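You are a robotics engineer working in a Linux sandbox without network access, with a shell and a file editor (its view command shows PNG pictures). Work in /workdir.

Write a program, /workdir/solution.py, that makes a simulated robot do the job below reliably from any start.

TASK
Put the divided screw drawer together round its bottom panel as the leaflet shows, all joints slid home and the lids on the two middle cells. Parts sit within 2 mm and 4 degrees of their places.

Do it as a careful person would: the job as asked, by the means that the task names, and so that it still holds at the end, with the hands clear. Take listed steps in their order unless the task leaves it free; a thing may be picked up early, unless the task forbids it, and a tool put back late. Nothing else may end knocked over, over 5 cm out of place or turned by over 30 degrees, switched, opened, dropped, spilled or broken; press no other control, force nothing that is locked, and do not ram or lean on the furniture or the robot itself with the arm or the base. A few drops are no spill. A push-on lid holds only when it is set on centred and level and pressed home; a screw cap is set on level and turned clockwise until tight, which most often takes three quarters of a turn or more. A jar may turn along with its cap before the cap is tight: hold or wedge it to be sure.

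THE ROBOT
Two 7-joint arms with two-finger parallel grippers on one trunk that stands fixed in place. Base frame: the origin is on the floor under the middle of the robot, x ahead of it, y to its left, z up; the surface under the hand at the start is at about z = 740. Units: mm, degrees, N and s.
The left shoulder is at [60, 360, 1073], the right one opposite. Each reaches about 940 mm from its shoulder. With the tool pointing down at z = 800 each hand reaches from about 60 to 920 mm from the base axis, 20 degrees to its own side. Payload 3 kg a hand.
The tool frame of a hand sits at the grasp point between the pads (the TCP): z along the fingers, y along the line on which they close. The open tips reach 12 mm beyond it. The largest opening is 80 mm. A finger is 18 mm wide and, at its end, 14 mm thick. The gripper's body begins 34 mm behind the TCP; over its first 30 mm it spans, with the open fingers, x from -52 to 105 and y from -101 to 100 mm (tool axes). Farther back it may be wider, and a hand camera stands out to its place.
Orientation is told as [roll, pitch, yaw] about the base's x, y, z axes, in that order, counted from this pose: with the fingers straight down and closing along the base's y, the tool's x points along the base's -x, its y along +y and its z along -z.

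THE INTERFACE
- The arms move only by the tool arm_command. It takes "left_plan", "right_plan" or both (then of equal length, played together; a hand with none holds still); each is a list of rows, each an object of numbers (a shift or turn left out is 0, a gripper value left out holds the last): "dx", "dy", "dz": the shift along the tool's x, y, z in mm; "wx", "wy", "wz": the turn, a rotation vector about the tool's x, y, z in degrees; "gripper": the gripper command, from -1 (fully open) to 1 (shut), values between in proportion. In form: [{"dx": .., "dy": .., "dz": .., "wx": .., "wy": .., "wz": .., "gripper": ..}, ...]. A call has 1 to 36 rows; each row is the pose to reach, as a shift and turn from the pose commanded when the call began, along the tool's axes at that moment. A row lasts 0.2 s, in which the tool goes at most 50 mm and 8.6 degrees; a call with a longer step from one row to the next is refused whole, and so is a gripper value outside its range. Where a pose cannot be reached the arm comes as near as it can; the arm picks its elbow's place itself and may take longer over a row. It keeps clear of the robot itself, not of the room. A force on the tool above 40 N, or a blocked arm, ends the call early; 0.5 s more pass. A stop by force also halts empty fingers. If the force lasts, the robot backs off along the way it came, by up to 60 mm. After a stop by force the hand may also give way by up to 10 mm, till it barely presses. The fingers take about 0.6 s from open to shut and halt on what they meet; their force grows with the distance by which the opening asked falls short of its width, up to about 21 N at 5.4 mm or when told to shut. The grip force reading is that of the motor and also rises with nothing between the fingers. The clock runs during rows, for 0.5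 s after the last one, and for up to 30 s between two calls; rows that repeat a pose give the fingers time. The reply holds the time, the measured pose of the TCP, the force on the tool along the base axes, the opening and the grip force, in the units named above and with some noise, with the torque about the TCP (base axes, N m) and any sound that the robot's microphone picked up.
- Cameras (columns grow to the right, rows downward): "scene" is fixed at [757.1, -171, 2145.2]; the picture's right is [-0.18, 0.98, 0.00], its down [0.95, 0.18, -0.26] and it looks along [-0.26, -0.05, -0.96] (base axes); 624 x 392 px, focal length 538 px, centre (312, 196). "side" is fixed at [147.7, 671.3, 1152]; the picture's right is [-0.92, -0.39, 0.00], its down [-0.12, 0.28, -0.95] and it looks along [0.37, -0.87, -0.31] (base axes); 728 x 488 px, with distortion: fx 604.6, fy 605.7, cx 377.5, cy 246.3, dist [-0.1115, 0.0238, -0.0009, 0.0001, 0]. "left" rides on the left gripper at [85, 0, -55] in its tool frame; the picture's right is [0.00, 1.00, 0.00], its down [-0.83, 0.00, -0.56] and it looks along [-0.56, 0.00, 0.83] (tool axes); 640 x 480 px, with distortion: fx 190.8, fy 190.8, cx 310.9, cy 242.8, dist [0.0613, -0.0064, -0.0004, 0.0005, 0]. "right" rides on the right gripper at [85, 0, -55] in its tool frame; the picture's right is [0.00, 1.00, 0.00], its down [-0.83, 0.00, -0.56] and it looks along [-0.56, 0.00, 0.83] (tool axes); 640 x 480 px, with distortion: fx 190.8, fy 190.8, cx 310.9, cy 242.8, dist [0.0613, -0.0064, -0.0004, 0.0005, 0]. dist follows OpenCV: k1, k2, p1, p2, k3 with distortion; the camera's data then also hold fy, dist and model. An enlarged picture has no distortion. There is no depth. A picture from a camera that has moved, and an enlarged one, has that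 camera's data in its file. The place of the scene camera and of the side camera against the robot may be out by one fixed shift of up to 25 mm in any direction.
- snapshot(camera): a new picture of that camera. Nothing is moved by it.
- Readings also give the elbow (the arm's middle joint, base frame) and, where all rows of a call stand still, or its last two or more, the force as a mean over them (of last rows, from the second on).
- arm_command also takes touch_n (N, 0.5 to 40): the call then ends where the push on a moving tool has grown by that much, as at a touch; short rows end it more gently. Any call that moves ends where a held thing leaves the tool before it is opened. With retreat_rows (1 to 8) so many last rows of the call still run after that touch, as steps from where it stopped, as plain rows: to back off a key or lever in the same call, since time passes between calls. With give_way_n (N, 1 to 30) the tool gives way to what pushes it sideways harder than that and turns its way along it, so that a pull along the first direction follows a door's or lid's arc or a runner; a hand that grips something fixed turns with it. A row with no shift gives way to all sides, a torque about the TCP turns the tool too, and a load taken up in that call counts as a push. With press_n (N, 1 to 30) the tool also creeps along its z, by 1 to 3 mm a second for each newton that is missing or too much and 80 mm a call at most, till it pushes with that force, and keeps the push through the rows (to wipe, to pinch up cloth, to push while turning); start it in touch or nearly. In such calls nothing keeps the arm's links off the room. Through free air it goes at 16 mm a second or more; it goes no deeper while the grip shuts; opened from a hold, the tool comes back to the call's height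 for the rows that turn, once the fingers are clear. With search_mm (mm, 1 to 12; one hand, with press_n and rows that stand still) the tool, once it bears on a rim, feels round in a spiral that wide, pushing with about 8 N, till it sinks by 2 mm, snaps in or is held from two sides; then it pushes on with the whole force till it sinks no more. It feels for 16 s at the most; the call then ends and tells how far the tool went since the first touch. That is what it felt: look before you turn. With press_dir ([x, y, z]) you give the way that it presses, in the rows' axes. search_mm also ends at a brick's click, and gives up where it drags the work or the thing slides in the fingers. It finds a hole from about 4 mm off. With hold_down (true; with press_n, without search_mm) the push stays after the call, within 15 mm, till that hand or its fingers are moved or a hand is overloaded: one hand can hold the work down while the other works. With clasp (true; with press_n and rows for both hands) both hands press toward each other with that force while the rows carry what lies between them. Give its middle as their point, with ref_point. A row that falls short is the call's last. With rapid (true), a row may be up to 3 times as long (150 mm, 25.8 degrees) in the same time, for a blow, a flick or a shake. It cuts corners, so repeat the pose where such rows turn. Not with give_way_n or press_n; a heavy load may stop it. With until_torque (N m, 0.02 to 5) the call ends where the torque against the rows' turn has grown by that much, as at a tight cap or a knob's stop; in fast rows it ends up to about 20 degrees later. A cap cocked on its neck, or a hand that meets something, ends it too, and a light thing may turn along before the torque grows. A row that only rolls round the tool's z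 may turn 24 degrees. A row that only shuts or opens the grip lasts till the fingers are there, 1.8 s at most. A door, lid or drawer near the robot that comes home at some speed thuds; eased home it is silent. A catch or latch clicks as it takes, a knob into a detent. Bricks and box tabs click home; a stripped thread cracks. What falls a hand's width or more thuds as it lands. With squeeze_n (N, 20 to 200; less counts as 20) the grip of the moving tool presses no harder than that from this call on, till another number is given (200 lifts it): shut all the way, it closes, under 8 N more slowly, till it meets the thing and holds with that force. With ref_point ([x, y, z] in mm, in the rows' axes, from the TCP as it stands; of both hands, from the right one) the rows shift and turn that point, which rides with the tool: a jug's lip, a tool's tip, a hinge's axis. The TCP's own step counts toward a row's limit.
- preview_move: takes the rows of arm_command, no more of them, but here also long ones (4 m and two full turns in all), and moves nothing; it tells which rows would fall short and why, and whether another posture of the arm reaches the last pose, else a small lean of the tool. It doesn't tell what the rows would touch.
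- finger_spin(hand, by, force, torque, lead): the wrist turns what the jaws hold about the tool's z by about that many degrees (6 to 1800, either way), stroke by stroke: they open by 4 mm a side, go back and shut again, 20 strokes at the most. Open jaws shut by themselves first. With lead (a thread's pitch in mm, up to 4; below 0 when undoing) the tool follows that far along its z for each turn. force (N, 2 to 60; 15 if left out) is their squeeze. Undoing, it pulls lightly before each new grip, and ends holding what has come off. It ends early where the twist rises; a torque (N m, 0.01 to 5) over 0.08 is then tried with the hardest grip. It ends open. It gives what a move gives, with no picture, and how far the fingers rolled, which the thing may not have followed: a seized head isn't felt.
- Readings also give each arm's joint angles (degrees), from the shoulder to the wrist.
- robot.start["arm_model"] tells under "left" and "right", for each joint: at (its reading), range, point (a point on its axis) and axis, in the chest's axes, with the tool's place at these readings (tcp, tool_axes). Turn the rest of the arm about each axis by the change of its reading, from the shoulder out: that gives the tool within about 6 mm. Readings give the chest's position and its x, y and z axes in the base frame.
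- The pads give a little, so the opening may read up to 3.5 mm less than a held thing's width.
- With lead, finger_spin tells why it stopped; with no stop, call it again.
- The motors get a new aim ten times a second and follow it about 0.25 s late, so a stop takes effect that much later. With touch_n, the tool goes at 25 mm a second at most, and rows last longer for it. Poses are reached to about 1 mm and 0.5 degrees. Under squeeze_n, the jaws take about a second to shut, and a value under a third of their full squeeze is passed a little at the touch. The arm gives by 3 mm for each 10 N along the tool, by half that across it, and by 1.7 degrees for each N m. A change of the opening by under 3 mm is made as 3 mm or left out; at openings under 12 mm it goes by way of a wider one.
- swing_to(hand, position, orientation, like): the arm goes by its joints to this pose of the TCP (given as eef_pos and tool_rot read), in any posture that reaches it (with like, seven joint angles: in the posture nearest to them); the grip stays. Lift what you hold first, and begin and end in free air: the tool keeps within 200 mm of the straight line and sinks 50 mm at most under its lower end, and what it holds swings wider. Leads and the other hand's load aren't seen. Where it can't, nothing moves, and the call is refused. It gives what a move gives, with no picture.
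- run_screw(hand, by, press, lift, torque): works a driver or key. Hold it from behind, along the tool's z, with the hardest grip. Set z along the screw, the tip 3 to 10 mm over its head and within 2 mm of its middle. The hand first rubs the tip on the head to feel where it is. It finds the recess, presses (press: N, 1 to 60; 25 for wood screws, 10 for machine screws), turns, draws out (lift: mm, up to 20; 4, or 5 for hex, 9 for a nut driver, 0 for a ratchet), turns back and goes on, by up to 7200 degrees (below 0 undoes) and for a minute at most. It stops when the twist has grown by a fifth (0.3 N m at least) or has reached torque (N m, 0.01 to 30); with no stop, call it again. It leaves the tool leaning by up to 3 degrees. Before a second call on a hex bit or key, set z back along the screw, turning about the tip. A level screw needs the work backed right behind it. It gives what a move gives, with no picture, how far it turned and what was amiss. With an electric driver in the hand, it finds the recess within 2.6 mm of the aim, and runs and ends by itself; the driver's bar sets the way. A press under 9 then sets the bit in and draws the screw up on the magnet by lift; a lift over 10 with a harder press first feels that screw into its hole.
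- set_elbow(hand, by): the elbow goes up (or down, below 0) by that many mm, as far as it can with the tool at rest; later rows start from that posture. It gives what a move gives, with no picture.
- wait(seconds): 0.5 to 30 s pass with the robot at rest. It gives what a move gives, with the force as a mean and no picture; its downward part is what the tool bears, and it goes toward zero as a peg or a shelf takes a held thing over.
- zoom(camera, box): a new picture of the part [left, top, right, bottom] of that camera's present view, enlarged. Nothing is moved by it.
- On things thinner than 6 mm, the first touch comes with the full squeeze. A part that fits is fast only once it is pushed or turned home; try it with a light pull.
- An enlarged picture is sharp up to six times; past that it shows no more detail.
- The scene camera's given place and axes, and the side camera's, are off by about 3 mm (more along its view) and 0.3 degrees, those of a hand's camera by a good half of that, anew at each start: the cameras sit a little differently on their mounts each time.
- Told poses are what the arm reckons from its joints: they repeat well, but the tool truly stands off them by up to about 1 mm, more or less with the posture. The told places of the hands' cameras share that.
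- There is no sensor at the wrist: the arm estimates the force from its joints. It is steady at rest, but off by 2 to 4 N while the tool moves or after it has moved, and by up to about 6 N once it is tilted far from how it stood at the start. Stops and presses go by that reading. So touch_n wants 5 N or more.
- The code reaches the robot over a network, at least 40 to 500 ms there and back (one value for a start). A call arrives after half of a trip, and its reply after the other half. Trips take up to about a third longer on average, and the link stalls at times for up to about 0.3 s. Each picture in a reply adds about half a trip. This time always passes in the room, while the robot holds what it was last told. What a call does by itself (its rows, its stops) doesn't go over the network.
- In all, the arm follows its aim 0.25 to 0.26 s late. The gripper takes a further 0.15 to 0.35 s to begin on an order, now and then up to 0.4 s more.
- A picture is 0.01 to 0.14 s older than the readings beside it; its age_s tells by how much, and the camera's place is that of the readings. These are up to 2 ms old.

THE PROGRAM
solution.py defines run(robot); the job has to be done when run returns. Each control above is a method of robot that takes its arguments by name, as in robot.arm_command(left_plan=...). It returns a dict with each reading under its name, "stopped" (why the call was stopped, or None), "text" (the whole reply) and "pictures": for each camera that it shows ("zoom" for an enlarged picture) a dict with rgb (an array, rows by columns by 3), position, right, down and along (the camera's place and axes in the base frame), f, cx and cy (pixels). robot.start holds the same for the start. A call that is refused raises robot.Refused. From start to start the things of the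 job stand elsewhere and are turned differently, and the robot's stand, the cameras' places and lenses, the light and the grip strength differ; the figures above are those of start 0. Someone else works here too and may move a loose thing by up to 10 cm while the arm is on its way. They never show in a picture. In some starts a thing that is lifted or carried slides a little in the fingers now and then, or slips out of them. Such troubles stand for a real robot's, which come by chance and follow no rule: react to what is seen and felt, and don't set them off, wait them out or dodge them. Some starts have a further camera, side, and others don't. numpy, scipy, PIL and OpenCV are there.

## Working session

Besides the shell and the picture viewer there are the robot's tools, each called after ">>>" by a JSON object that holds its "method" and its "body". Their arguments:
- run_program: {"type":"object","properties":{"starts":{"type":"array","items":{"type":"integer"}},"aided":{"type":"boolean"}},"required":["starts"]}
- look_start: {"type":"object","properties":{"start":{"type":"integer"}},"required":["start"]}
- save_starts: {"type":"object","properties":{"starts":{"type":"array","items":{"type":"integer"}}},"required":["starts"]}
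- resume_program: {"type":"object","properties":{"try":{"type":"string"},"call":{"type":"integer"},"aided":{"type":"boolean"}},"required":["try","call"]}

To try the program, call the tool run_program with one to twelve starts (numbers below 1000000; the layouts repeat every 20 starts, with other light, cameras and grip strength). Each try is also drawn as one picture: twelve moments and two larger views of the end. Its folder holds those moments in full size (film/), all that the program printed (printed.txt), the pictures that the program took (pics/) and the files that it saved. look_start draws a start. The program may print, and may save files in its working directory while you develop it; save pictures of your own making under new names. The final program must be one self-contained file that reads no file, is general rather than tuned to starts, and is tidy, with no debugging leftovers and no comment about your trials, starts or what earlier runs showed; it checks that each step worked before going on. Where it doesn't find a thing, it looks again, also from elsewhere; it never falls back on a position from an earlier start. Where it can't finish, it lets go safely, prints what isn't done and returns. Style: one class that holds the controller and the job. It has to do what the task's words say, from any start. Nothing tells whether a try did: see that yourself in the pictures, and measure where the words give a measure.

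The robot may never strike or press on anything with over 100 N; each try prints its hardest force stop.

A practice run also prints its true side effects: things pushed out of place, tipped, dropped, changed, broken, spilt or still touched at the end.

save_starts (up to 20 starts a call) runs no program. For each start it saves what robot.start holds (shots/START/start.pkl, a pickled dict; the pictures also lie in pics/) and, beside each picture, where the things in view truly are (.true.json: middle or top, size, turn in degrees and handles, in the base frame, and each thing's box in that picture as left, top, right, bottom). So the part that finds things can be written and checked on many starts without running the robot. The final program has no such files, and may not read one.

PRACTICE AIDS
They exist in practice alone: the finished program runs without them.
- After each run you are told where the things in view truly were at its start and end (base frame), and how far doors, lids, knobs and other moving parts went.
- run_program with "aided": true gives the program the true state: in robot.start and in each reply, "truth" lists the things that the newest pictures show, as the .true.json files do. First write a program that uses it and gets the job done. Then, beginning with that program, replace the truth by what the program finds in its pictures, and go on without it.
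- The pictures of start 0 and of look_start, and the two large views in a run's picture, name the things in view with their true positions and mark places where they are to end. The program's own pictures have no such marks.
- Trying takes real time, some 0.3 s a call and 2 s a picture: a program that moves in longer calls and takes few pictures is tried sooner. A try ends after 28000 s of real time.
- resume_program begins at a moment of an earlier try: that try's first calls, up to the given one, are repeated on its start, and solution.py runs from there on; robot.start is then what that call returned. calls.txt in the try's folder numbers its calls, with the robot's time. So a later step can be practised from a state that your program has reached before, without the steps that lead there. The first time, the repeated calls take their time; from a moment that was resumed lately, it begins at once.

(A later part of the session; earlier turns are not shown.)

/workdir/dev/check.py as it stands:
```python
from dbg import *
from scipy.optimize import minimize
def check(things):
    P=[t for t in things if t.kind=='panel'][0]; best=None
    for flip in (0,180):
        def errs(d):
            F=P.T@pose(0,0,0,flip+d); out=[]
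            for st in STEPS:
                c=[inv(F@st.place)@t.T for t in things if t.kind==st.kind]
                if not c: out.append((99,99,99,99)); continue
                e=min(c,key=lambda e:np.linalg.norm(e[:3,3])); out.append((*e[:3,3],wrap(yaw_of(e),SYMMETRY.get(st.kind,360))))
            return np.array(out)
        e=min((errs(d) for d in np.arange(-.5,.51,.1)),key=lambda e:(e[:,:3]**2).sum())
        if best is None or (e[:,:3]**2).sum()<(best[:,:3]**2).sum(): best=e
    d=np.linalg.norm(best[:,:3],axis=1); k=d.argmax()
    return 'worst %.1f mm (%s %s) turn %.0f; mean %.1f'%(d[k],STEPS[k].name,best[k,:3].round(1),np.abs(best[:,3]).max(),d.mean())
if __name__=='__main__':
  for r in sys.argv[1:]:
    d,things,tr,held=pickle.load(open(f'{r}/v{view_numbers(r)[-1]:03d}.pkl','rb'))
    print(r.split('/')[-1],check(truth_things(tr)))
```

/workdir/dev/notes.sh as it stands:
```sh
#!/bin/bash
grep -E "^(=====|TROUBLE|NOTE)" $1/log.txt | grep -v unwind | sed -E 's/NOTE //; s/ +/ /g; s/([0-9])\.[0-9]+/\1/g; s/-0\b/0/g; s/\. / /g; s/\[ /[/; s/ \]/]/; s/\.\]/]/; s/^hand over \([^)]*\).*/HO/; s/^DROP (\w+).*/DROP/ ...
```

>>> {"method": "run_program", "body": {"starts": [75,119,123,130,134], "aided": true}}

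```text
start 75: the program ran to its end; ended at 2441 s after 938 calls; force stops 1, the hardest at 40 N; side effects: none; picture: runs/042_start75/film.png
truly, at the start (base frame, mm): drawer bottom panel middle [544.0, -266.0, 743.0], turned -92.0 degrees; walnut drawer front middle [616.0, -590.0, 784.0], turned -119.0 degrees; drawer back middle [666.0, -618.0, 784.0], turned 61.0 degrees; dovetailed drawer side middle [563.0, 47.0, 784.0], turned 72.0 degrees; long divider middle [514.0, -534.0, 771.0], turned -119.0 degrees; walnut cell lid middle [350.0, -157.0, 752.0], turned 125.0 degrees; dovetailed drawer side middle [618.0, 29.0, 784.0], turned 72.0 degrees; long divider middle [565.0, -562.0, 771.0], turned -119.0 degrees; walnut cell lid middle [397.0, -533.0, 752.0], turned -13.0 degrees; short divider middle [398.0, 102.0, 771.0], turned -108.0 degrees; short divider middle [453.0, 83.0, 771.0], turned -108.0 degrees; short divider middle [508.0, 65.0, 771.0], turned -108.0 degrees; five-slot stand middle [508.0, 65.0, 752.0], turned -108.0 degrees; four-slot stand middle [590.0, -576.0, 752.0], turned -119.0 degrees; screw drawer leaflet middle [839.0, -126.0, 873.0], turned -87.0 degrees
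truly, at the end (base frame, mm): drawer bottom panel middle [545.0, -266.0, 743.0], turned -92.0 degrees; walnut drawer front middle [461.0, -265.0, 776.0], turned -92.0 degrees; drawer back middle [630.0, -270.0, 776.0], turned 88.0 degrees; dovetailed drawer side middle [542.0, -377.0, 776.0], turned -2.0 degrees; long divider middle [573.0, -268.0, 769.0], turned -92.0 degrees; walnut cell lid middle [547.0, -240.0, 797.0], turned 88.0 degrees; dovetailed drawer side middle [549.0, -158.0, 776.0], turned 178.0 degrees; long divider middle [519.0, -267.0, 769.0], turned -92.0 degrees; walnut cell lid middle [497.0, -294.0, 799.0], turned -148.0 degrees; short divider middle [544.0, -320.0, 769.0], turned 178.0 degrees; short divider middle [546.0, -267.0, 769.0], turned -2.0 degrees; short divider middle [547.0, -214.0, 769.0], turned 178.0 degrees; hold-down arm middle [392.0, 598.0, 768.0], turned -90.0 degrees; hold-down arm middle [464.0, 598.0, 768.0], turned -90.0 degrees; clamp board middle [500.0, 605.0, 747.0], turned -90.0 degrees; four-slot stand middle [586.0, -574.0, 752.0], turned -119.0 degrees
With 1 of 11 parts in: the part slipped out of the fingers
With 0 of 11 parts in: not found: panel
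With 0 of 11 parts in: stopped in row 5 (left hand): the force on the tool passed its limit at 40 N (the readings are from after the stop); the commanded pose is now the measured one
With 5 of 11 parts in: the part slipped out of the fingers
With 10 of 11 parts in: the part slipped out of the fingers
With 10 of 11 parts in: not found: lid
With 10 of 11 parts in: no hand gets at the fallen lid
With 10 of 11 parts in: the arm does not reach that far
With 10 of 11 parts in: the arm does not reach that far
With 10 of 11 parts in: no hand gets at the fallen lid
With 10 of 11 parts in: no hand gets at the fallen lid
With 10 of 11 parts in: no hand gets at the fallen lid
With 10 of 11 parts in: no hand gets at the fallen lid
With 10 of 11 parts in: no hand gets at the fallen lid
With 10 of 11 parts in: no hand gets at the fallen lid
Not done: lid 2

start 119: the program ran to its end; ended at 2016 s after 932 calls; force stops 0; side effects: none; picture: runs/042_start119/film.png
truly, at the start (base frame, mm): drawer bottom panel middle [591.0, -63.0, 743.0], turned 98.0 degrees; walnut drawer front middle [658.0, -386.0, 784.0], turned -101.0 degrees; drawer back middle [715.0, -397.0, 784.0], turned 79.0 degrees; dovetailed drawer side middle [642.0, 166.0, 784.0], turned 84.0 degrees; long divider middle [545.0, -364.0, 771.0], turned -101.0 degrees; walnut cell lid middle [424.0, -165.0, 752.0], turned -126.0 degrees; dovetailed drawer side middle [699.0, 159.0, 784.0], turned 84.0 degrees; long divider middle [601.0, -375.0, 771.0], turned -101.0 degrees; walnut cell lid middle [410.0, -260.0, 752.0], turned -155.0 degrees; short divider middle [469.0, 185.0, 771.0], turned -96.0 degrees; short divider middle [526.0, 178.0, 771.0], turned -96.0 degrees; short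 divider middle [584.0, 172.0, 771.0], turned -96.0 degrees; five-slot stand middle [584.0, 172.0, 752.0], turned -96.0 degrees; four-slot stand middle [630.0, -380.0, 752.0], turned -101.0 degrees; hold-down arm middle [514.0, 699.0, 768.0], turned -90.0 degrees
truly, at the end (base frame, mm): drawer bottom panel middle [592.0, -63.0, 743.0], turned 98.0 degrees; walnut drawer front middle [508.0, -76.0, 776.0], turned -82.0 degrees; drawer back middle [676.0, -52.0, 776.0], turned 98.0 degrees; dovetailed drawer side middle [607.0, -172.0, 776.0], turned 8.0 degrees; long divider middle [619.0, -60.0, 769.0], turned 98.0 degrees; walnut cell lid middle [589.0, -38.0, 797.0], turned -82.0 degrees; dovetailed drawer side middle [578.0, 44.0, 776.0], turned -172.0 degrees; long divider middle [566.0, -68.0, 769.0], turned -82.0 degrees; walnut cell lid middle [564.0, -139.0, 790.0], turned -159.0 degrees; short divider middle [600.0, -116.0, 769.0], turned -172.0 degrees; short divider middle [592.0, -64.0, 769.0], turned 8.0 degrees; short divider middle [585.0, -11.0, 769.0], turned 8.0 degrees; hold-down arm middle [442.0, 699.0, 768.0], turned -90.0 degrees; hold-down arm middle [514.0, 699.0, 768.0], turned -90.0 degrees; clamp board middle [550.0, 705.0, 747.0], turned -90.0 degrees; stop block middle [586.0, 735.0, 760.0], turned -90.0 degrees
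With 0 of 11 parts in: the part slipped out of the fingers
With 5 of 11 parts in: the part slipped out of the fingers
With 8 of 11 parts in: the part slipped out of the fingers
With 8 of 11 parts in: it does not go into its joints
With 10 of 11 parts in: the part slipped out of the fingers
With 10 of 11 parts in: no hand gets at the fallen lid
With 10 of 11 parts in: no hand gets at the fallen lid
With 10 of 11 parts in: no hand gets at the fallen lid
With 10 of 11 parts in: no hand gets at the fallen lid
With 10 of 11 parts in: no hand gets at the fallen lid
With 10 of 11 parts in: no hand gets at the fallen lid
With 10 of 11 parts in: no hand gets at the fallen lid
With 10 of 11 parts in: no hand gets at the fallen lid
With 10 of 11 parts in: no hand gets at the fallen lid
With 10 of 11 parts in: no hand gets at the fallen lid
Not done: lid 2

start 123: the program ran to its end; ended at 1232 s after 624 calls; force stops 0; side effects: none; picture: runs/042_start123/film.png
truly, at the start (base frame, mm): drawer bottom panel middle [765.0, -146.0, 743.0], turned -172.0 degrees; walnut drawer front middle [731.0, -525.0, 784.0], turned -86.0 degrees; drawer back middle [789.0, -522.0, 784.0], turned 94.0 degrees; dovetailed drawer side middle [723.0, 101.0, 784.0], turned 85.0 degrees; long divider middle [615.0, -533.0, 771.0], turned -86.0 degrees; walnut cell lid middle [583.0, -129.0, 752.0], turned 4.0 degrees; dovetailed drawer side middle [781.0, 95.0, 784.0], turned 85.0 degrees; long divider middle [673.0, -529.0, 771.0], turned -86.0 degrees; walnut cell lid middle [639.0, -336.0, 752.0], turned -123.0 degrees; short divider middle [550.0, 117.0, 771.0], turned -95.0 degrees; short divider middle [608.0, 111.0, 771.0], turned -95.0 degrees; short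 divider middle [665.0, 106.0, 771.0], turned -95.0 degrees; five-slot stand middle [665.0, 106.0, 752.0], turned -95.0 degrees
truly, at the end (base frame, mm): drawer bottom panel middle [670.0, -151.0, 743.0], turned -172.0 degrees; walnut drawer front middle [658.0, -68.0, 776.0], turned -172.0 degrees; drawer back middle [681.0, -235.0, 776.0], turned 8.0 degrees; dovetailed drawer side middle [777.0, -136.0, 776.0], turned 98.0 degrees; long divider middle [674.0, -178.0, 769.0], turned 8.0 degrees; walnut cell lid middle [696.0, -148.0, 797.0], turned 8.0 degrees; dovetailed drawer side middle [562.0, -167.0, 776.0], turned -82.0 degrees; long divider middle [666.0, -125.0, 769.0], turned -172.0 degrees; walnut cell lid middle [644.0, -155.0, 797.0], turned -172.0 degrees; short divider middle [617.0, -159.0, 769.0], turned -82.0 degrees; short divider middle [669.0, -151.0, 769.0], turned -82.0 degrees; short divider middle [722.0, -144.0, 769.0], turned -82.0 degrees; hold-down arm middle [592.0, 649.0, 768.0], turned -90.0 degrees; hold-down arm middle [664.0, 649.0, 768.0], turned -90.0 degrees; four-slot stand middle [699.0, -527.0, 752.0], turned -86.0 degrees; clamp board middle [700.0, 655.0, 747.0], turned -90.0 degrees
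With 0 of 11 parts in: the part slipped out of the fingers
With 2 of 11 parts in: the part slipped out of the fingers
With 8 of 11 parts in: the part slipped out of the fingers
With 8 of 11 parts in: the part slipped out of the fingers
The drawer is put together.

start 130: the program ran to its end; ended at 1142 s after 662 calls; force stops 0; side effects: none; picture: runs/042_start130/film.png
truly, at the start (base frame, mm): drawer bottom panel middle [570.0, -152.0, 743.0], turned 96.0 degrees; walnut drawer front middle [640.0, -335.0, 784.0], turned -78.0 degrees; drawer back middle [696.0, -322.0, 784.0], turned 102.0 degrees; dovetailed drawer side middle [670.0, 150.0, 784.0], turned 83.0 degrees; long divider middle [526.0, -360.0, 771.0], turned -78.0 degrees; walnut cell lid middle [457.0, 20.0, 752.0], turned -130.0 degrees; dovetailed drawer side middle [728.0, 143.0, 784.0], turned 83.0 degrees; long divider middle [583.0, -347.0, 771.0], turned -78.0 degrees; walnut cell lid middle [413.0, -217.0, 752.0], turned 146.0 degrees; short divider middle [497.0, 171.0, 771.0], turned -97.0 degrees; short divider middle [555.0, 164.0, 771.0], turned -97.0 degrees; short divider middle [612.0, 157.0, 771.0], turned -97.0 degrees; five-slot stand middle [612.0, 157.0, 752.0], turned -97.0 degrees; four-slot stand middle [611.0, -341.0, 752.0], turned -78.0 degrees; screw drawer leaflet middle [886.0, -138.0, 873.0], turned -93.0 degrees
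truly, at the end (base frame, mm): drawer bottom panel middle [499.0, -80.0, 743.0], turned 80.0 degrees; walnut drawer front middle [416.0, -65.0, 776.0], turned -100.0 degrees; drawer back middle [582.0, -95.0, 776.0], turned 80.0 degrees; dovetailed drawer side middle [479.0, -187.0, 776.0], turned -10.0 degrees; long divider middle [525.0, -84.0, 769.0], turned -100.0 degrees; walnut cell lid middle [503.0, -54.0, 797.0], turned 170.0 degrees; dovetailed drawer side middle [518.0, 27.0, 776.0], turned 170.0 degrees; long divider middle [472.0, -75.0, 769.0], turned -100.0 degrees; walnut cell lid middle [494.0, -106.0, 797.0], turned 170.0 degrees; short divider middle [489.0, -132.0, 769.0], turned -10.0 degrees; short divider middle [499.0, -80.0, 769.0], turned 170.0 degrees; short divider middle [508.0, -28.0, 769.0], turned -10.0 degrees; hold-down arm middle [442.0, 698.0, 768.0], turned -90.0 degrees; hold-down arm middle [514.0, 698.0, 768.0], turned -90.0 degrees; clamp board middle [550.0, 705.0, 747.0], turned -90.0 degrees; stop block middle [586.0, 735.0, 760.0], turned -90.0 degrees
With 4 of 11 parts in: the part slipped out of the fingers
With 5 of 11 parts in: the part slipped out of the fingers
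With 6 of 11 parts in: the part slipped out of the fingers
The drawer is put together.

start 134: the program ran to its end; ended at 1229 s after 639 calls; force stops 0; side effects: none; picture: runs/042_start134/film.png
truly, at the start (base frame, mm): drawer bottom panel middle [567.0, -148.0, 743.0], turned 146.0 degrees; walnut drawer front middle [543.0, -432.0, 784.0], turned -104.0 degrees; drawer back middle [600.0, -447.0, 784.0], turned 76.0 degrees; dovetailed drawer side middle [594.0, 78.0, 784.0], turned 91.0 degrees; long divider middle [431.0, -404.0, 771.0], turned -104.0 degrees; walnut cell lid middle [382.0, -231.0, 752.0], turned 119.0 degrees; dovetailed drawer side middle [652.0, 79.0, 784.0], turned 91.0 degrees; long divider middle [487.0, -418.0, 771.0], turned -104.0 degrees; walnut cell lid middle [328.0, -351.0, 752.0], turned -81.0 degrees; short divider middle [421.0, 74.0, 771.0], turned -89.0 degrees; short divider middle [478.0, 75.0, 771.0], turned -89.0 degrees; short divider middle [536.0, 77.0, 771.0], turned -89.0 degrees; five-slot stand middle [536.0, 77.0, 752.0], turned -89.0 degrees; four-slot stand middle [515.0, -425.0, 752.0], turned -104.0 degrees; screw drawer leaflet middle [833.0, -168.0, 873.0], turned -89.0 degrees
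truly, at the end (base frame, mm): drawer bottom panel middle [578.0, -146.0, 743.0], turned 146.0 degrees; walnut drawer front middle [531.0, -216.0, 776.0], turned -34.0 degrees; drawer back middle [624.0, -76.0, 776.0], turned 146.0 degrees; dovetailed drawer side middle [668.0, -207.0, 776.0], turned 56.0 degrees; long divider middle [592.0, -124.0, 769.0], turned -34.0 degrees; walnut cell lid middle [555.0, -132.0, 797.0], turned 56.0 degrees; dovetailed drawer side middle [488.0, -86.0, 776.0], turned -124.0 degrees; long divider middle [563.0, -168.0, 769.0], turned -34.0 degrees; walnut cell lid middle [599.0, -161.0, 797.0], turned -34.0 degrees; short divider middle [622.0, -176.0, 769.0], turned -124.0 degrees; short divider middle [578.0, -146.0, 769.0], turned -124.0 degrees; short divider middle [533.0, -117.0, 769.0], turned -124.0 degrees; hold-down arm middle [392.0, 648.0, 768.0], turned -90.0 degrees; hold-down arm middle [464.0, 648.0, 768.0], turned -90.0 degrees; clamp board middle [500.0, 655.0, 747.0], turned -90.0 degrees; stop block middle [536.0, 685.0, 760.0], turned -90.0 degrees
With 2 of 11 parts in: the part slipped out of the fingers
With 3 of 11 parts in: the part slipped out of the fingers
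With 4 of 11 parts in: the part slipped out of the fingers
With 9 of 11 parts in: the fingers did not close on the part
The drawer is put together.
```

```bash
cd /workdir; cp dev/release_041.py solution.py; for r in runs/042_start*; do echo "== $r"; dev/notes.sh $r 500; done; cd dev; python check.py ../runs/042_start*
```

```text
== runs/042_start119
 plan {'short divider 2': 'lift', 'front': 'lift', 'lid 2': 'carry'};
front: DROP; hunt (658 -387 783 | y-101 p0 r0);  tilt 0;
front: cost -60; take r w16 (0 0 26 ) usual 0 32;
short divider 2: DROP; hunt (526 179 770 | y-96 p0 r0);  tilt 0;
short divider 2: cost -65; take l w6 (-10 0 17 ) usual 0 22;
long divider 2: hunt (570 -374 766 | y-71 p0 r-89);  tilt 90;
long divider 2: cost 120; take r w46 (-90 -5 0 ) 0 62; HO; TROUBLE it does not go into its joints;
lid 2: DROP; hunt (564 -139 789 | y111 p0 r177);  tilt 180;
lid 2: TROUBLE no hand gets at the fallen lid; hunt (563 -140 790 | y110 p0 r179);  tilt 180;
lid 2: TROUBLE no hand gets at the fallen lid; hunt (563 -140 790 | y110 p0 r-179);  tilt 180;
lid 2: TROUBLE no hand gets at the fallen lid; hunt (563 -139 790 | y110 p0 r179);  tilt 180;
lid 2: TROUBLE no hand gets at the fallen lid; hunt (563 -139 790 | y20 p1 r-179);  tilt 180;
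lid 2: TROUBLE no hand gets at the fallen lid; hunt (563 -139 790 | y20 p0 r179);  tilt 180;
lid 2: TROUBLE no hand gets at the fallen lid; hunt (563 -139 790 | y-69 p0 r-179);  tilt 180;
lid 2: TROUBLE no hand gets at the fallen lid; hunt (563 -139 790 | y-159 p0 r-179);  tilt 180;
lid 2: TROUBLE no hand gets at the fallen lid;

== runs/042_start123
 plan {'long divider 2': 'carry', 'right side': 'above', 'front': 'lift'};
front: DROP; hunt (729 -524 783 | y-86 p0 r0);  tilt 0;
front: cost -46; take r w16 (0 0 26 ) usual 0 32;
right side: DROP; hunt (574 -152 813 | y-75 p29 r-16);  tilt 33;
right side: cost -9; take r w12 (10 0 26 ) usual 32 28;
long divider 2: DROP; hunt (555 -464 742 | y-116 p0 r-90);  tilt 90;
long divider 2: cost 143; take r w46 (-64 -9 0 ) 0 62; HO; hunt (681 259 763 | y0 p0 r0);  tilt 0;
long divider 2: cost -17; take l w6 (-79 0 17 ) usual 0 22;
finish: close up; close up;

== runs/042_start130
 plan {'short divider 1': 'lift', 'short divider 2': 'above', 'short divider 3': 'lift'};
short divider 1: DROP; hunt (615 157 769 | y-97 p0 r0);  tilt 0;
short divider 1: cost -61; take l w6 (-10 0 17 ) usual 0 22;
short divider 2: DROP; hunt (470 -86 785 | y-13 p27 r88);  tilt 89;
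short divider 2: cost 181; take r w46 (-32 5 0 ) 27 62; HO;
short divider 3: DROP; hunt (501 174 770 | y-97 p0 r0);  tilt 0;
short divider 3: cost -64; take l w6 (-10 0 17 ) usual 0 22;
finish: close up; close up;

== runs/042_start134
 plan {'right side': 'lift', 'back': 'above', 'short divider 1': 'carry'};
right side: DROP; hunt (607 78 786 | y91 p0 r32);  tilt 33;
right side: cost 20; take r w12 (-10 0 26 ) usual 17 36;
back: DROP; hunt (607 -117 848 | y141 p0 r0);  tilt 0;
back: cost -56; take r w16 (0 0 26 ) usual 0 32;
short divider 1: DROP; hunt (559 72 766 | y-101 p0 r-89);  tilt 90;
short divider 1: cost 150; take l w46 (-64 -9 0 ) 0 62; HO;
long divider 1: close up;
lid 1: TROUBLE the fingers did not close on the part;
finish: close up; close up;

== runs/042_start75
 plan {'left side': 'above', 'lid 2': 'carry', 'short divider 2': 'above'};
left side: DROP; hunt (561 -98 746 | y167 p0 r90);  tilt 90; TROUBLE not found: panel; hunt (561 -98 746 | y167 p0 r90);  tilt 90; hunt (416 -260 747 | y-96 p0 r90);  tilt 90;
front: cost 364; blocker side; hunt (561 -98 746 | y167 p0 r90);  tilt 90; cost 164; take r w72 (64 6 0 ) 0 80; HO; TROUBLE stopped in row 5 (left hand): the force on the tool passed its limit at 40 N (the readings are from after the stop); the commanded pose is now the measured one; hunt (417 -261 747 | y-96 p0 r90);  tilt 90;
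front: cost 424; shove r 433 -118 751 > 424 -197 751  14; hunt (409 -331 747 | y-96 p0 r90);  tilt 90; cost 198; take r w72 (64 4 0 ) 0 80; HO;
short divider 2: DROP; hunt (460 -660 743 | y155 p0 r-90);  tilt 90;
short divider 2: cost 147; take r w46 (64 -9 0 ) 0 62; HO;
lid 2: DROP; hunt None; hunt None; hunt None; hunt None; hunt None; truth err [36 -16 104] tilt 73; TROUBLE not found: lid; hunt None; hunt (496 -293 798 | y-115 p46 r-66);  tilt 73;
lid 2: TROUBLE no hand gets at the fallen lid; hunt None;  tilt 73; TROUBLE the arm does not reach that far; hunt None;  tilt 73; TROUBLE the arm does not reach that far; hunt (495 -293 799 | y-147 p-39 r-68);  tilt 73;
lid 2: TROUBLE no hand gets at the fallen lid; hunt None; hunt (496 -293 798 | y-147 p-38 r-68);  tilt 73;
lid 2: TROUBLE no hand gets at the fallen lid; hunt (495 -293 798 | y-147 p-39 r-68);  tilt 73;
lid 2: TROUBLE no hand gets at the fallen lid; hunt (495 -293 798 | y-147 p-39 r-69);  tilt 73;
lid 2: TROUBLE no hand gets at the fallen lid;

042_start119 worst 51.7 mm (lid 2 [-51.7   0.5  -0.5]) turn 0; mean 5.7
042_start123 worst 1.0 mm (short divider 2 [-0.1 -1.   0. ]) turn 0; mean 0.8
042_start130 worst 1.0 mm (long divider 1 [-0.1 -1.   0. ]) turn 0; mean 0.5
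042_start134 worst 1.3 mm (lid 1 [-0.4 -1.1 -0.5]) turn 0; mean 0.7
042_start75 worst 46.9 mm (lid 2 [  3.6 -46.7   1.5]) turn 34; mean 5.8
```

```bash
cd /workdir && cmp solution.py dev/release_041.py && echo same && wc -l solution.py && ls dev | head -80
```

```text
same
2050 solution.py
__pycache__
brief.sh
build.sh
check.py
chk.py
dbg.py
devrun.py
dropper.py
droprun.py
drops.pkl
e.py
ed.py
fallback_026.py
fin.sh
final.py
harness.py
inhand.py
job.py
job_before_tidy.py
key.sh
layouts.py
lib.py
mock.py
mont.py
notes.sh
plot.py
rect.py
release.py
release_041.py
seg.sh
sites.pkl
src
src_v1
src_v2
src_v3
src_v4
t1.py
t10.py
t11.py
t12.py
t13.py
t14.py
t15.py
t16.py
t17.py
t18.py
t19.py
t2.py
t20.py
t21.py
t22.py
t23.py
t23b.py
t24.py
t25.py
t26.py
t27.py
t28.py
t29.py
t3.py
t30.py
t31.py
t32.py
t33.pkl
t33.py
t34.py
t35.py
t4.py
t5.py
t6.py
t7.py
t8.py
t9.py
```

>>> {"method": "run_program", "body": {"starts": [1000,1003,1010,1011,1012,1014,1019]}}

```text
start 1000: the program ran to its end; ended at 841 s after 470 calls; force stops 0; side effects: none; picture: runs/043_start1000/film.png
truly, at the start (base frame, mm): drawer bottom panel middle [503.0, -127.0, 743.0], turned 172.0 degrees; walnut drawer front middle [558.0, -474.0, 784.0], turned -106.0 degrees; drawer back middle [614.0, -490.0, 784.0], turned 74.0 degrees; dovetailed drawer side middle [499.0, 105.0, 784.0], turned 109.0 degrees; long divider middle [447.0, -443.0, 771.0], turned -106.0 degrees; walnut cell lid middle [317.0, -98.0, 752.0], turned 159.0 degrees; dovetailed drawer side middle [554.0, 123.0, 784.0], turned 109.0 degrees; long divider middle [503.0, -458.0, 771.0], turned -106.0 degrees; walnut cell lid middle [347.0, -522.0, 752.0], turned 3.0 degrees; short divider middle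 [334.0, 48.0, 771.0], turned -71.0 degrees; short divider middle [389.0, 67.0, 771.0], turned -71.0 degrees; short divider middle [444.0, 86.0, 771.0], turned -71.0 degrees; five-slot stand middle [444.0, 86.0, 752.0], turned -71.0 degrees; screw drawer leaflet middle [800.0, -253.0, 873.0], turned -91.0 degrees; four-slot stand middle [531.0, -466.0, 752.0], turned -106.0 degrees; backer insert middle [558.0, 605.0, 760.0], turned -86.0 degrees
truly, at the end (base frame, mm): drawer bottom panel middle [507.0, -133.0, 743.0], turned 172.0 degrees; walnut drawer front middle [519.0, -50.0, 776.0], turned 172.0 degrees; drawer back middle [495.0, -216.0, 776.0], turned -8.0 degrees; dovetailed drawer side middle [400.0, -118.0, 776.0], turned -98.0 degrees; long divider middle [503.0, -159.0, 769.0], turned 172.0 degrees; walnut cell lid middle [533.0, -137.0, 797.0], turned 81.0 degrees; dovetailed drawer side middle [615.0, -149.0, 776.0], turned 82.0 degrees; long divider middle [511.0, -107.0, 769.0], turned 172.0 degrees; walnut cell lid middle [481.0, -130.0, 797.0], turned 82.0 degrees; short divider middle [454.0, -126.0, 769.0], turned -98.0 degrees; short divider middle [507.0, -133.0, 769.0], turned -98.0 degrees; short divider middle [559.0, -141.0, 769.0], turned -98.0 degrees; clamp board middle [450.0, 605.0, 747.0], turned -90.0 degrees; backer insert middle [558.0, 605.0, 760.0], turned -86.0 degrees; four-slot stand middle [531.0, -466.0, 752.0], turned -106.0 degrees
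The drawer is put together.

start 1003: the program ran to its end; ended at 934 s after 504 calls; force stops 0; side effects: none; picture: runs/043_start1003/film.png
truly, at the start (base frame, mm): drawer bottom panel middle [765.0, -146.0, 743.0], turned -172.0 degrees; walnut drawer front middle [731.0, -525.0, 784.0], turned -86.0 degrees; drawer back middle [789.0, -522.0, 784.0], turned 94.0 degrees; dovetailed drawer side middle [723.0, 101.0, 784.0], turned 85.0 degrees; long divider middle [615.0, -533.0, 771.0], turned -86.0 degrees; walnut cell lid middle [583.0, -129.0, 752.0], turned 4.0 degrees; dovetailed drawer side middle [781.0, 95.0, 784.0], turned 85.0 degrees; long divider middle [673.0, -529.0, 771.0], turned -86.0 degrees; walnut cell lid middle [639.0, -336.0, 752.0], turned -123.0 degrees; short divider middle [550.0, 117.0, 771.0], turned -95.0 degrees; short divider middle [608.0, 111.0, 771.0], turned -95.0 degrees; short divider middle [665.0, 106.0, 771.0], turned -95.0 degrees; five-slot stand middle [665.0, 106.0, 752.0], turned -95.0 degrees; four-slot stand middle [702.0, -527.0, 752.0], turned -86.0 degrees
truly, at the end (base frame, mm): drawer bottom panel middle [670.0, -154.0, 743.0], turned -172.0 degrees; walnut drawer front middle [658.0, -70.0, 776.0], turned -172.0 degrees; drawer back middle [681.0, -237.0, 776.0], turned 8.0 degrees; dovetailed drawer side middle [777.0, -139.0, 776.0], turned 98.0 degrees; long divider middle [673.0, -180.0, 769.0], turned -172.0 degrees; walnut cell lid middle [696.0, -150.0, 797.0], turned 8.0 degrees; dovetailed drawer side middle [562.0, -168.0, 776.0], turned -82.0 degrees; long divider middle [666.0, -127.0, 769.0], turned -172.0 degrees; walnut cell lid middle [643.0,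 -157.0, 797.0], turned -172.0 degrees; short divider middle [617.0, -161.0, 769.0], turned -82.0 degrees; short divider middle [669.0, -154.0, 769.0], turned -82.0 degrees; short divider middle [722.0, -146.0, 769.0], turned -82.0 degrees; hold-down arm middle [592.0, 649.0, 768.0], turned -90.0 degrees; hold-down arm middle [664.0, 649.0, 768.0], turned -90.0 degrees; four-slot stand middle [700.0, -527.0, 752.0], turned -86.0 degrees; clamp board middle [700.0, 655.0, 747.0], turned -90.0 degrees
The drawer is put together.

start 1010: the program ran to its end; ended at 970 s after 541 calls; force stops 0; side effects: none; picture: runs/043_start1010/film.png
truly, at the start (base frame, mm): drawer bottom panel middle [570.0, -152.0, 743.0], turned 96.0 degrees; walnut drawer front middle [640.0, -334.0, 784.0], turned -78.0 degrees; drawer back middle [696.0, -322.0, 784.0], turned 102.0 degrees; dovetailed drawer side middle [670.0, 150.0, 784.0], turned 83.0 degrees; long divider middle [527.0, -359.0, 771.0], turned -78.0 degrees; walnut cell lid middle [457.0, 20.0, 752.0], turned -129.0 degrees; dovetailed drawer side middle [727.0, 143.0, 784.0], turned 83.0 degrees; long divider middle [583.0, -347.0, 771.0], turned -78.0 degrees; walnut cell lid middle [413.0, -217.0, 752.0], turned 146.0 degrees; short divider middle [497.0, 171.0, 771.0], turned -97.0 degrees; short divider middle [555.0, 164.0, 771.0], turned -97.0 degrees; short divider middle [612.0, 157.0, 771.0], turned -97.0 degrees; screw drawer leaflet middle [886.0, -138.0, 873.0], turned -93.0 degrees; four-slot stand middle [611.0, -341.0, 752.0], turned -78.0 degrees; five-slot stand middle [612.0, 157.0, 752.0], turned -97.0 degrees
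truly, at the end (base frame, mm): drawer bottom panel middle [462.0, -110.0, 743.0], turned 82.0 degrees; walnut drawer front middle [379.0, -98.0, 776.0], turned -98.0 degrees; drawer back middle [545.0, -122.0, 776.0], turned 82.0 degrees; dovetailed drawer side middle [447.0, -218.0, 776.0], turned -8.0 degrees; long divider middle [488.0, -114.0, 769.0], turned -98.0 degrees; walnut cell lid middle [459.0, -136.0, 797.0], turned -98.0 degrees; dovetailed drawer side middle [477.0, -3.0, 776.0], turned 172.0 degrees; long divider middle [436.0, -107.0, 769.0], turned -98.0 degrees; walnut cell lid middle [466.0, -84.0, 797.0], turned 172.0 degrees; short divider middle [454.0, -162.0, 769.0], turned 172.0 degrees; short divider middle [462.0, -110.0, 769.0], turned -8.0 degrees; short divider middle [469.0, -58.0, 769.0], turned -8.0 degrees; hold-down arm middle [442.0, 699.0, 768.0], turned -90.0 degrees; hold-down arm middle [514.0, 699.0, 768.0], turned -90.0 degrees; clamp board middle [550.0, 705.0, 747.0], turned -90.0 degrees; stop block middle [586.0, 735.0, 760.0], turned -90.0 degrees
The drawer is put together.

start 1011: the program ran to its end; ended at 707 s after 445 calls; force stops 0; side effects: none; picture: runs/043_start1011/film.png
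truly, at the start (base frame, mm): drawer bottom panel middle [555.0, -24.0, 743.0], turned -35.0 degrees; walnut drawer front middle [652.0, -442.0, 784.0], turned -116.0 degrees; drawer back middle [704.0, -467.0, 784.0], turned 64.0 degrees; dovetailed drawer side middle [593.0, 217.0, 784.0], turned 76.0 degrees; long divider middle [547.0, -392.0, 771.0], turned -116.0 degrees; walnut cell lid middle [361.0, -92.0, 752.0], turned 145.0 degrees; dovetailed drawer side middle [650.0, 203.0, 784.0], turned 76.0 degrees; long divider middle [600.0, -417.0, 771.0], turned -116.0 degrees; walnut cell lid middle [370.0, -231.0, 752.0], turned 139.0 degrees; short divider middle [424.0, 258.0, 771.0], turned -104.0 degrees; short divider middle [481.0, 244.0, 771.0], turned -104.0 degrees; short divider middle [537.0, 230.0, 771.0], turned -104.0 degrees; five-slot stand middle [537.0, 230.0, 752.0], turned -104.0 degrees; screw drawer leaflet middle [834.0, -44.0, 873.0], turned -88.0 degrees
truly, at the end (base frame, mm): drawer bottom panel middle [564.0, -25.0, 743.0], turned -35.0 degrees; walnut drawer front middle [516.0, -94.0, 776.0], turned -35.0 degrees; drawer back middle [612.0, 44.0, 776.0], turned 145.0 degrees; dovetailed drawer side middle [653.0, -87.0, 776.0], turned 55.0 degrees; long divider middle [579.0, -3.0, 769.0], turned -35.0 degrees; walnut cell lid middle [585.0, -40.0, 797.0], turned 145.0 degrees; dovetailed drawer side middle [475.0, 37.0, 776.0], turned -125.0 degrees; long divider middle [549.0, -47.0, 769.0], turned -35.0 degrees; walnut cell lid middle [542.0, -11.0, 797.0], turned 146.0 degrees; short divider middle [607.0, -55.0, 769.0], turned -125.0 degrees; short divider middle [564.0, -25.0, 769.0], turned -125.0 degrees; short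 divider middle [520.0, 5.0, 769.0], turned -125.0 degrees; hold-down arm middle [392.0, 749.0, 768.0], turned -90.0 degrees; hold-down arm middle [464.0, 749.0, 768.0], turned -90.0 degrees; clamp board middle [500.0, 755.0, 747.0], turned -90.0 degrees; stop block middle [536.0, 785.0, 760.0], turned -90.0 degrees
The drawer is put together.

start 1012: the program ran to its end; ended at 741 s after 453 calls; force stops 0; side effects: none; picture: runs/043_start1012/film.png
truly, at the start (base frame, mm): drawer bottom panel middle [605.0, -177.0, 743.0], turned -43.0 degrees; walnut drawer front middle [488.0, -470.0, 784.0], turned -58.0 degrees; drawer back middle [537.0, -440.0, 784.0], turned 122.0 degrees; dovetailed drawer side middle [617.0, 133.0, 784.0], turned 83.0 degrees; long divider middle [390.0, -532.0, 771.0], turned -58.0 degrees; walnut cell lid middle [497.0, 13.0, 752.0], turned 80.0 degrees; dovetailed drawer side middle [674.0, 125.0, 784.0], turned 83.0 degrees; long divider middle [439.0, -501.0, 771.0], turned -58.0 degrees; walnut cell lid middle [366.0, -186.0, 752.0], turned -52.0 degrees; short divider middle [444.0, 155.0, 771.0], turned -97.0 degrees; short divider middle [502.0, 148.0, 771.0], turned -97.0 degrees; short divider middle [559.0, 140.0, 771.0], turned -97.0 degrees; five-slot stand middle [559.0, 140.0, 752.0], turned -97.0 degrees; screw drawer leaflet middle [860.0, -227.0, 873.0], turned -88.0 degrees; four-slot stand middle [463.0, -486.0, 752.0], turned -58.0 degrees
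truly, at the end (base frame, mm): drawer bottom panel middle [587.0, -206.0, 743.0], turned -43.0 degrees; walnut drawer front middle [530.0, -268.0, 776.0], turned -43.0 degrees; drawer back middle [644.0, -145.0, 776.0], turned 137.0 degrees; dovetailed drawer side middle [667.0, -280.0, 776.0], turned 47.0 degrees; long divider middle [605.0, -187.0, 769.0], turned 137.0 degrees; walnut cell lid middle [606.0, -225.0, 797.0], turned 48.0 degrees; dovetailed drawer side middle [508.0, -133.0, 776.0], turned -133.0 degrees; long divider middle [569.0, -226.0, 769.0], turned 137.0 degrees; walnut cell lid middle [567.0, -189.0, 797.0], turned -43.0 degrees; short divider middle [626.0, -242.0, 769.0], turned -133.0 degrees; short divider middle [587.0, -206.0, 769.0], turned -133.0 degrees; short divider middle [548.0, -170.0, 769.0], turned -133.0 degrees; hold-down arm middle [392.0, 649.0, 768.0], turned -90.0 degrees; hold-down arm middle [464.0, 649.0, 768.0], turned -90.0 degrees; four-slot stand middle [463.0, -486.0, 752.0], turned -58.0 degrees; clamp board middle [500.0, 655.0, 747.0], turned -90.0 degrees
The drawer is put together.

start 1014: the program ran to its end; ended at 702 s after 437 calls; force stops 0; side effects: none; picture: runs/043_start1014/film.png
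truly, at the start (base frame, mm): drawer bottom panel middle [567.0, -148.0, 743.0], turned 146.0 degrees; walnut drawer front middle [543.0, -432.0, 784.0], turned -104.0 degrees; drawer back middle [600.0, -447.0, 784.0], turned 76.0 degrees; dovetailed drawer side middle [594.0, 78.0, 784.0], turned 91.0 degrees; long divider middle [431.0, -404.0, 771.0], turned -104.0 degrees; walnut cell lid middle [382.0, -231.0, 752.0], turned 119.0 degrees; dovetailed drawer side middle [652.0, 79.0, 784.0], turned 91.0 degrees; long divider middle [487.0, -418.0, 771.0], turned -104.0 degrees; walnut cell lid middle [328.0, -351.0, 752.0], turned -81.0 degrees; short divider middle [421.0, 74.0, 771.0], turned -89.0 degrees; short divider middle [478.0, 75.0, 771.0], turned -89.0 degrees; short divider middle [536.0, 77.0, 771.0], turned -89.0 degrees; five-slot stand middle [536.0, 77.0, 752.0], turned -89.0 degrees; screw drawer leaflet middle [833.0, -168.0, 873.0], turned -89.0 degrees; four-slot stand middle [515.0, -425.0, 752.0], turned -104.0 degrees
truly, at the end (base frame, mm): drawer bottom panel middle [575.0, -146.0, 743.0], turned 146.0 degrees; walnut drawer front middle [528.0, -215.0, 776.0], turned -34.0 degrees; drawer back middle [623.0, -76.0, 776.0], turned 146.0 degrees; dovetailed drawer side middle [665.0, -206.0, 776.0], turned 56.0 degrees; long divider middle [590.0, -124.0, 769.0], turned -34.0 degrees; walnut cell lid middle [553.0, -131.0, 797.0], turned 146.0 degrees; dovetailed drawer side middle [486.0, -84.0, 776.0], turned -124.0 degrees; long divider middle [560.0, -167.0, 769.0], turned -34.0 degrees; walnut cell lid middle [597.0, -160.0, 797.0], turned -35.0 degrees; short divider middle [619.0, -175.0, 769.0], turned -124.0 degrees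; short divider middle [575.0, -145.0, 769.0], turned -124.0 degrees; short divider middle [532.0, -116.0, 769.0], turned -124.0 degrees; hold-down arm middle [392.0, 648.0, 768.0], turned -90.0 degrees; hold-down arm middle [464.0, 648.0, 768.0], turned -90.0 degrees; clamp board middle [500.0, 655.0, 747.0], turned -90.0 degrees; stop block middle [536.0, 685.0, 760.0], turned -90.0 degrees
The drawer is put together.

start 1019: the program ran to its end; ended at 786 s after 456 calls; force stops 0; side effects: none; picture: runs/043_start1019/film.png
truly, at the start (base frame, mm): drawer bottom panel middle [591.0, -63.0, 743.0], turned 98.0 degrees; walnut drawer front middle [658.0, -386.0, 784.0], turned -101.0 degrees; drawer back middle [715.0, -397.0, 784.0], turned 79.0 degrees; dovetailed drawer side middle [642.0, 166.0, 784.0], turned 84.0 degrees; long divider middle [545.0, -364.0, 771.0], turned -101.0 degrees; walnut cell lid middle [424.0, -165.0, 752.0], turned -126.0 degrees; dovetailed drawer side middle [699.0, 159.0, 784.0], turned 84.0 degrees; long divider middle [601.0, -375.0, 771.0], turned -101.0 degrees; walnut cell lid middle [410.0, -260.0, 752.0], turned -155.0 degrees; short divider middle [469.0, 185.0, 771.0], turned -96.0 degrees; short divider middle [526.0, 178.0, 771.0], turned -96.0 degrees; short divider middle [584.0, 172.0, 771.0], turned -96.0 degrees; four-slot stand middle [630.0, -380.0, 752.0], turned -101.0 degrees; screw drawer leaflet middle [903.0, -219.0, 873.0], turned -89.0 degrees; five-slot stand middle [584.0, 172.0, 752.0], turned -96.0 degrees
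truly, at the end (base frame, mm): drawer bottom panel middle [605.0, -66.0, 743.0], turned 98.0 degrees; walnut drawer front middle [522.0, -78.0, 776.0], turned -82.0 degrees; drawer back middle [688.0, -54.0, 776.0], turned 98.0 degrees; dovetailed drawer side middle [620.0, -173.0, 776.0], turned 8.0 degrees; long divider middle [631.0, -62.0, 769.0], turned -82.0 degrees; walnut cell lid middle [601.0, -40.0, 797.0], turned -172.0 degrees; dovetailed drawer side middle [589.0, 41.0, 776.0], turned -172.0 degrees; long divider middle [579.0, -70.0, 769.0], turned -82.0 degrees; walnut cell lid middle [609.0, -92.0, 797.0], turned -82.0 degrees; short divider middle [612.0, -119.0, 769.0], turned -172.0 degrees; short divider middle [605.0, -66.0, 769.0], turned 8.0 degrees; short divider middle [597.0, -14.0, 769.0], turned 8.0 degrees; hold-down arm middle [442.0, 699.0, 768.0], turned -90.0 degrees; hold-down arm middle [514.0, 699.0, 768.0], turned -90.0 degrees; clamp board middle [550.0, 705.0, 747.0], turned -90.0 degrees; stop block middle [586.0, 735.0, 760.0], turned -90.0 degrees
The drawer is put together.
```

```bash
cd /workdir/dev && export OMP_NUM_THREADS=1 && sed -n 1,60p chk.py && python chk.py <<'E'
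1000 507 -133 172 519 -50 172 495 -216 -8 400 -118 -98 503 -159 172 533 -137 81 615 -149 82 511 -107 172 481 -130 82 454 -126 -98 507 -133 -98 559 -141 -98
1003 670 -154 -172 658 -70 -172 681 -237 8 777 -139 98 673 -180 -172 696 -150 8 562 -168 -82 666 -127 -172 643 -157 -172 617 -161 -82 669 -154 -82 722 -146 -82
1010 462 -110 82 379 -98 -98 545 -122 82 447 -218 -8 488 -114 -98 459 -136 -98 477 -3 172 436 -107 -98 466 -84 172 454 -162 172 462 -110 -8 469 -58 -8
1011 564 -25 -35 516 -94 -35 612 44 145 653 -87 55 579 -3 -35 585 -40 145 475 37 -125 549 -47 -35 542 -11 146 607 -55 -125 564 -25 -125 520 5 -125
1012 587 -206 -43 530 -268 -43 644 -145 137 667 -280 47 605 -187 137 606 -225 48 508 -133 -133 569 -226 137 567 -189 -43 626 -242 -133 587 -206 -133 548 -170 -133
1014 575 -146 146 528 -215 -34 623 -76 146 665 -206 56 590 -124 -34 553 -131 146 486 -84 -124 560 -167 -34 597 -160 -35 619 -175 -124 575 -145 -124 532 -116 -124
1019 605 -66 98 522 -78 -82 688 -54 98 620 -173 8 631 -62 -82 601 -40 -172 589 41 -172 579 -70 -82 609 -92 -82 612 -119 -172 605 -66 8 597 -14 8
E
for s in 1000 1003 1010 1011 1012 1014 1019; do echo "== $s"; cat ../runs/043_start$s/printed.txt | head -20; done
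```

```text
"""order as echoed: panel front back side long lid side long lid short short short (x y yaw each); heights are read off the echo"""
from check import *
K=['panel','front','back','side','long','lid','side','long','lid','short','short','short']
Z=dict(panel=743,front=776,back=776,side=776,long=769,short=769,lid=797.5)
for l in sys.stdin:
    n,*v=l.split(); v=np.array(v,float).reshape(12,3)
    print(n,check([thing(k,pose(x,y,Z[k],a)) for k,(x,y,a) in zip(K,v)]))
1000 worst 1.0 mm (right side [0.4 1.  0. ]) turn 1; mean 0.5
1003 worst 1.0 mm (left side [0.3 1.  0. ]) turn 0; mean 0.8
1010 worst 1.0 mm (left side [0. 1. 0.]) turn 0; mean 0.6
1011 worst 1.1 mm (lid 1 [ 0.4 -1.1  0. ]) turn 1; mean 0.5
1012 worst 1.4 mm (left side [0.1 1.4 0. ]) turn 1; mean 0.6
1014 worst 1.4 mm (right side [1.2 0.8 0. ]) turn 1; mean 0.8
1019 worst 1.1 mm (right side [-0.6  1.   0. ]) turn 0; mean 0.5
== 1000
The drawer is put together.
== 1003
The drawer is put together.
== 1010
The drawer is put together.
== 1011
The drawer is put together.
== 1012
The drawer is put together.
== 1014
The drawer is put together.
== 1019
The drawer is put together.
```

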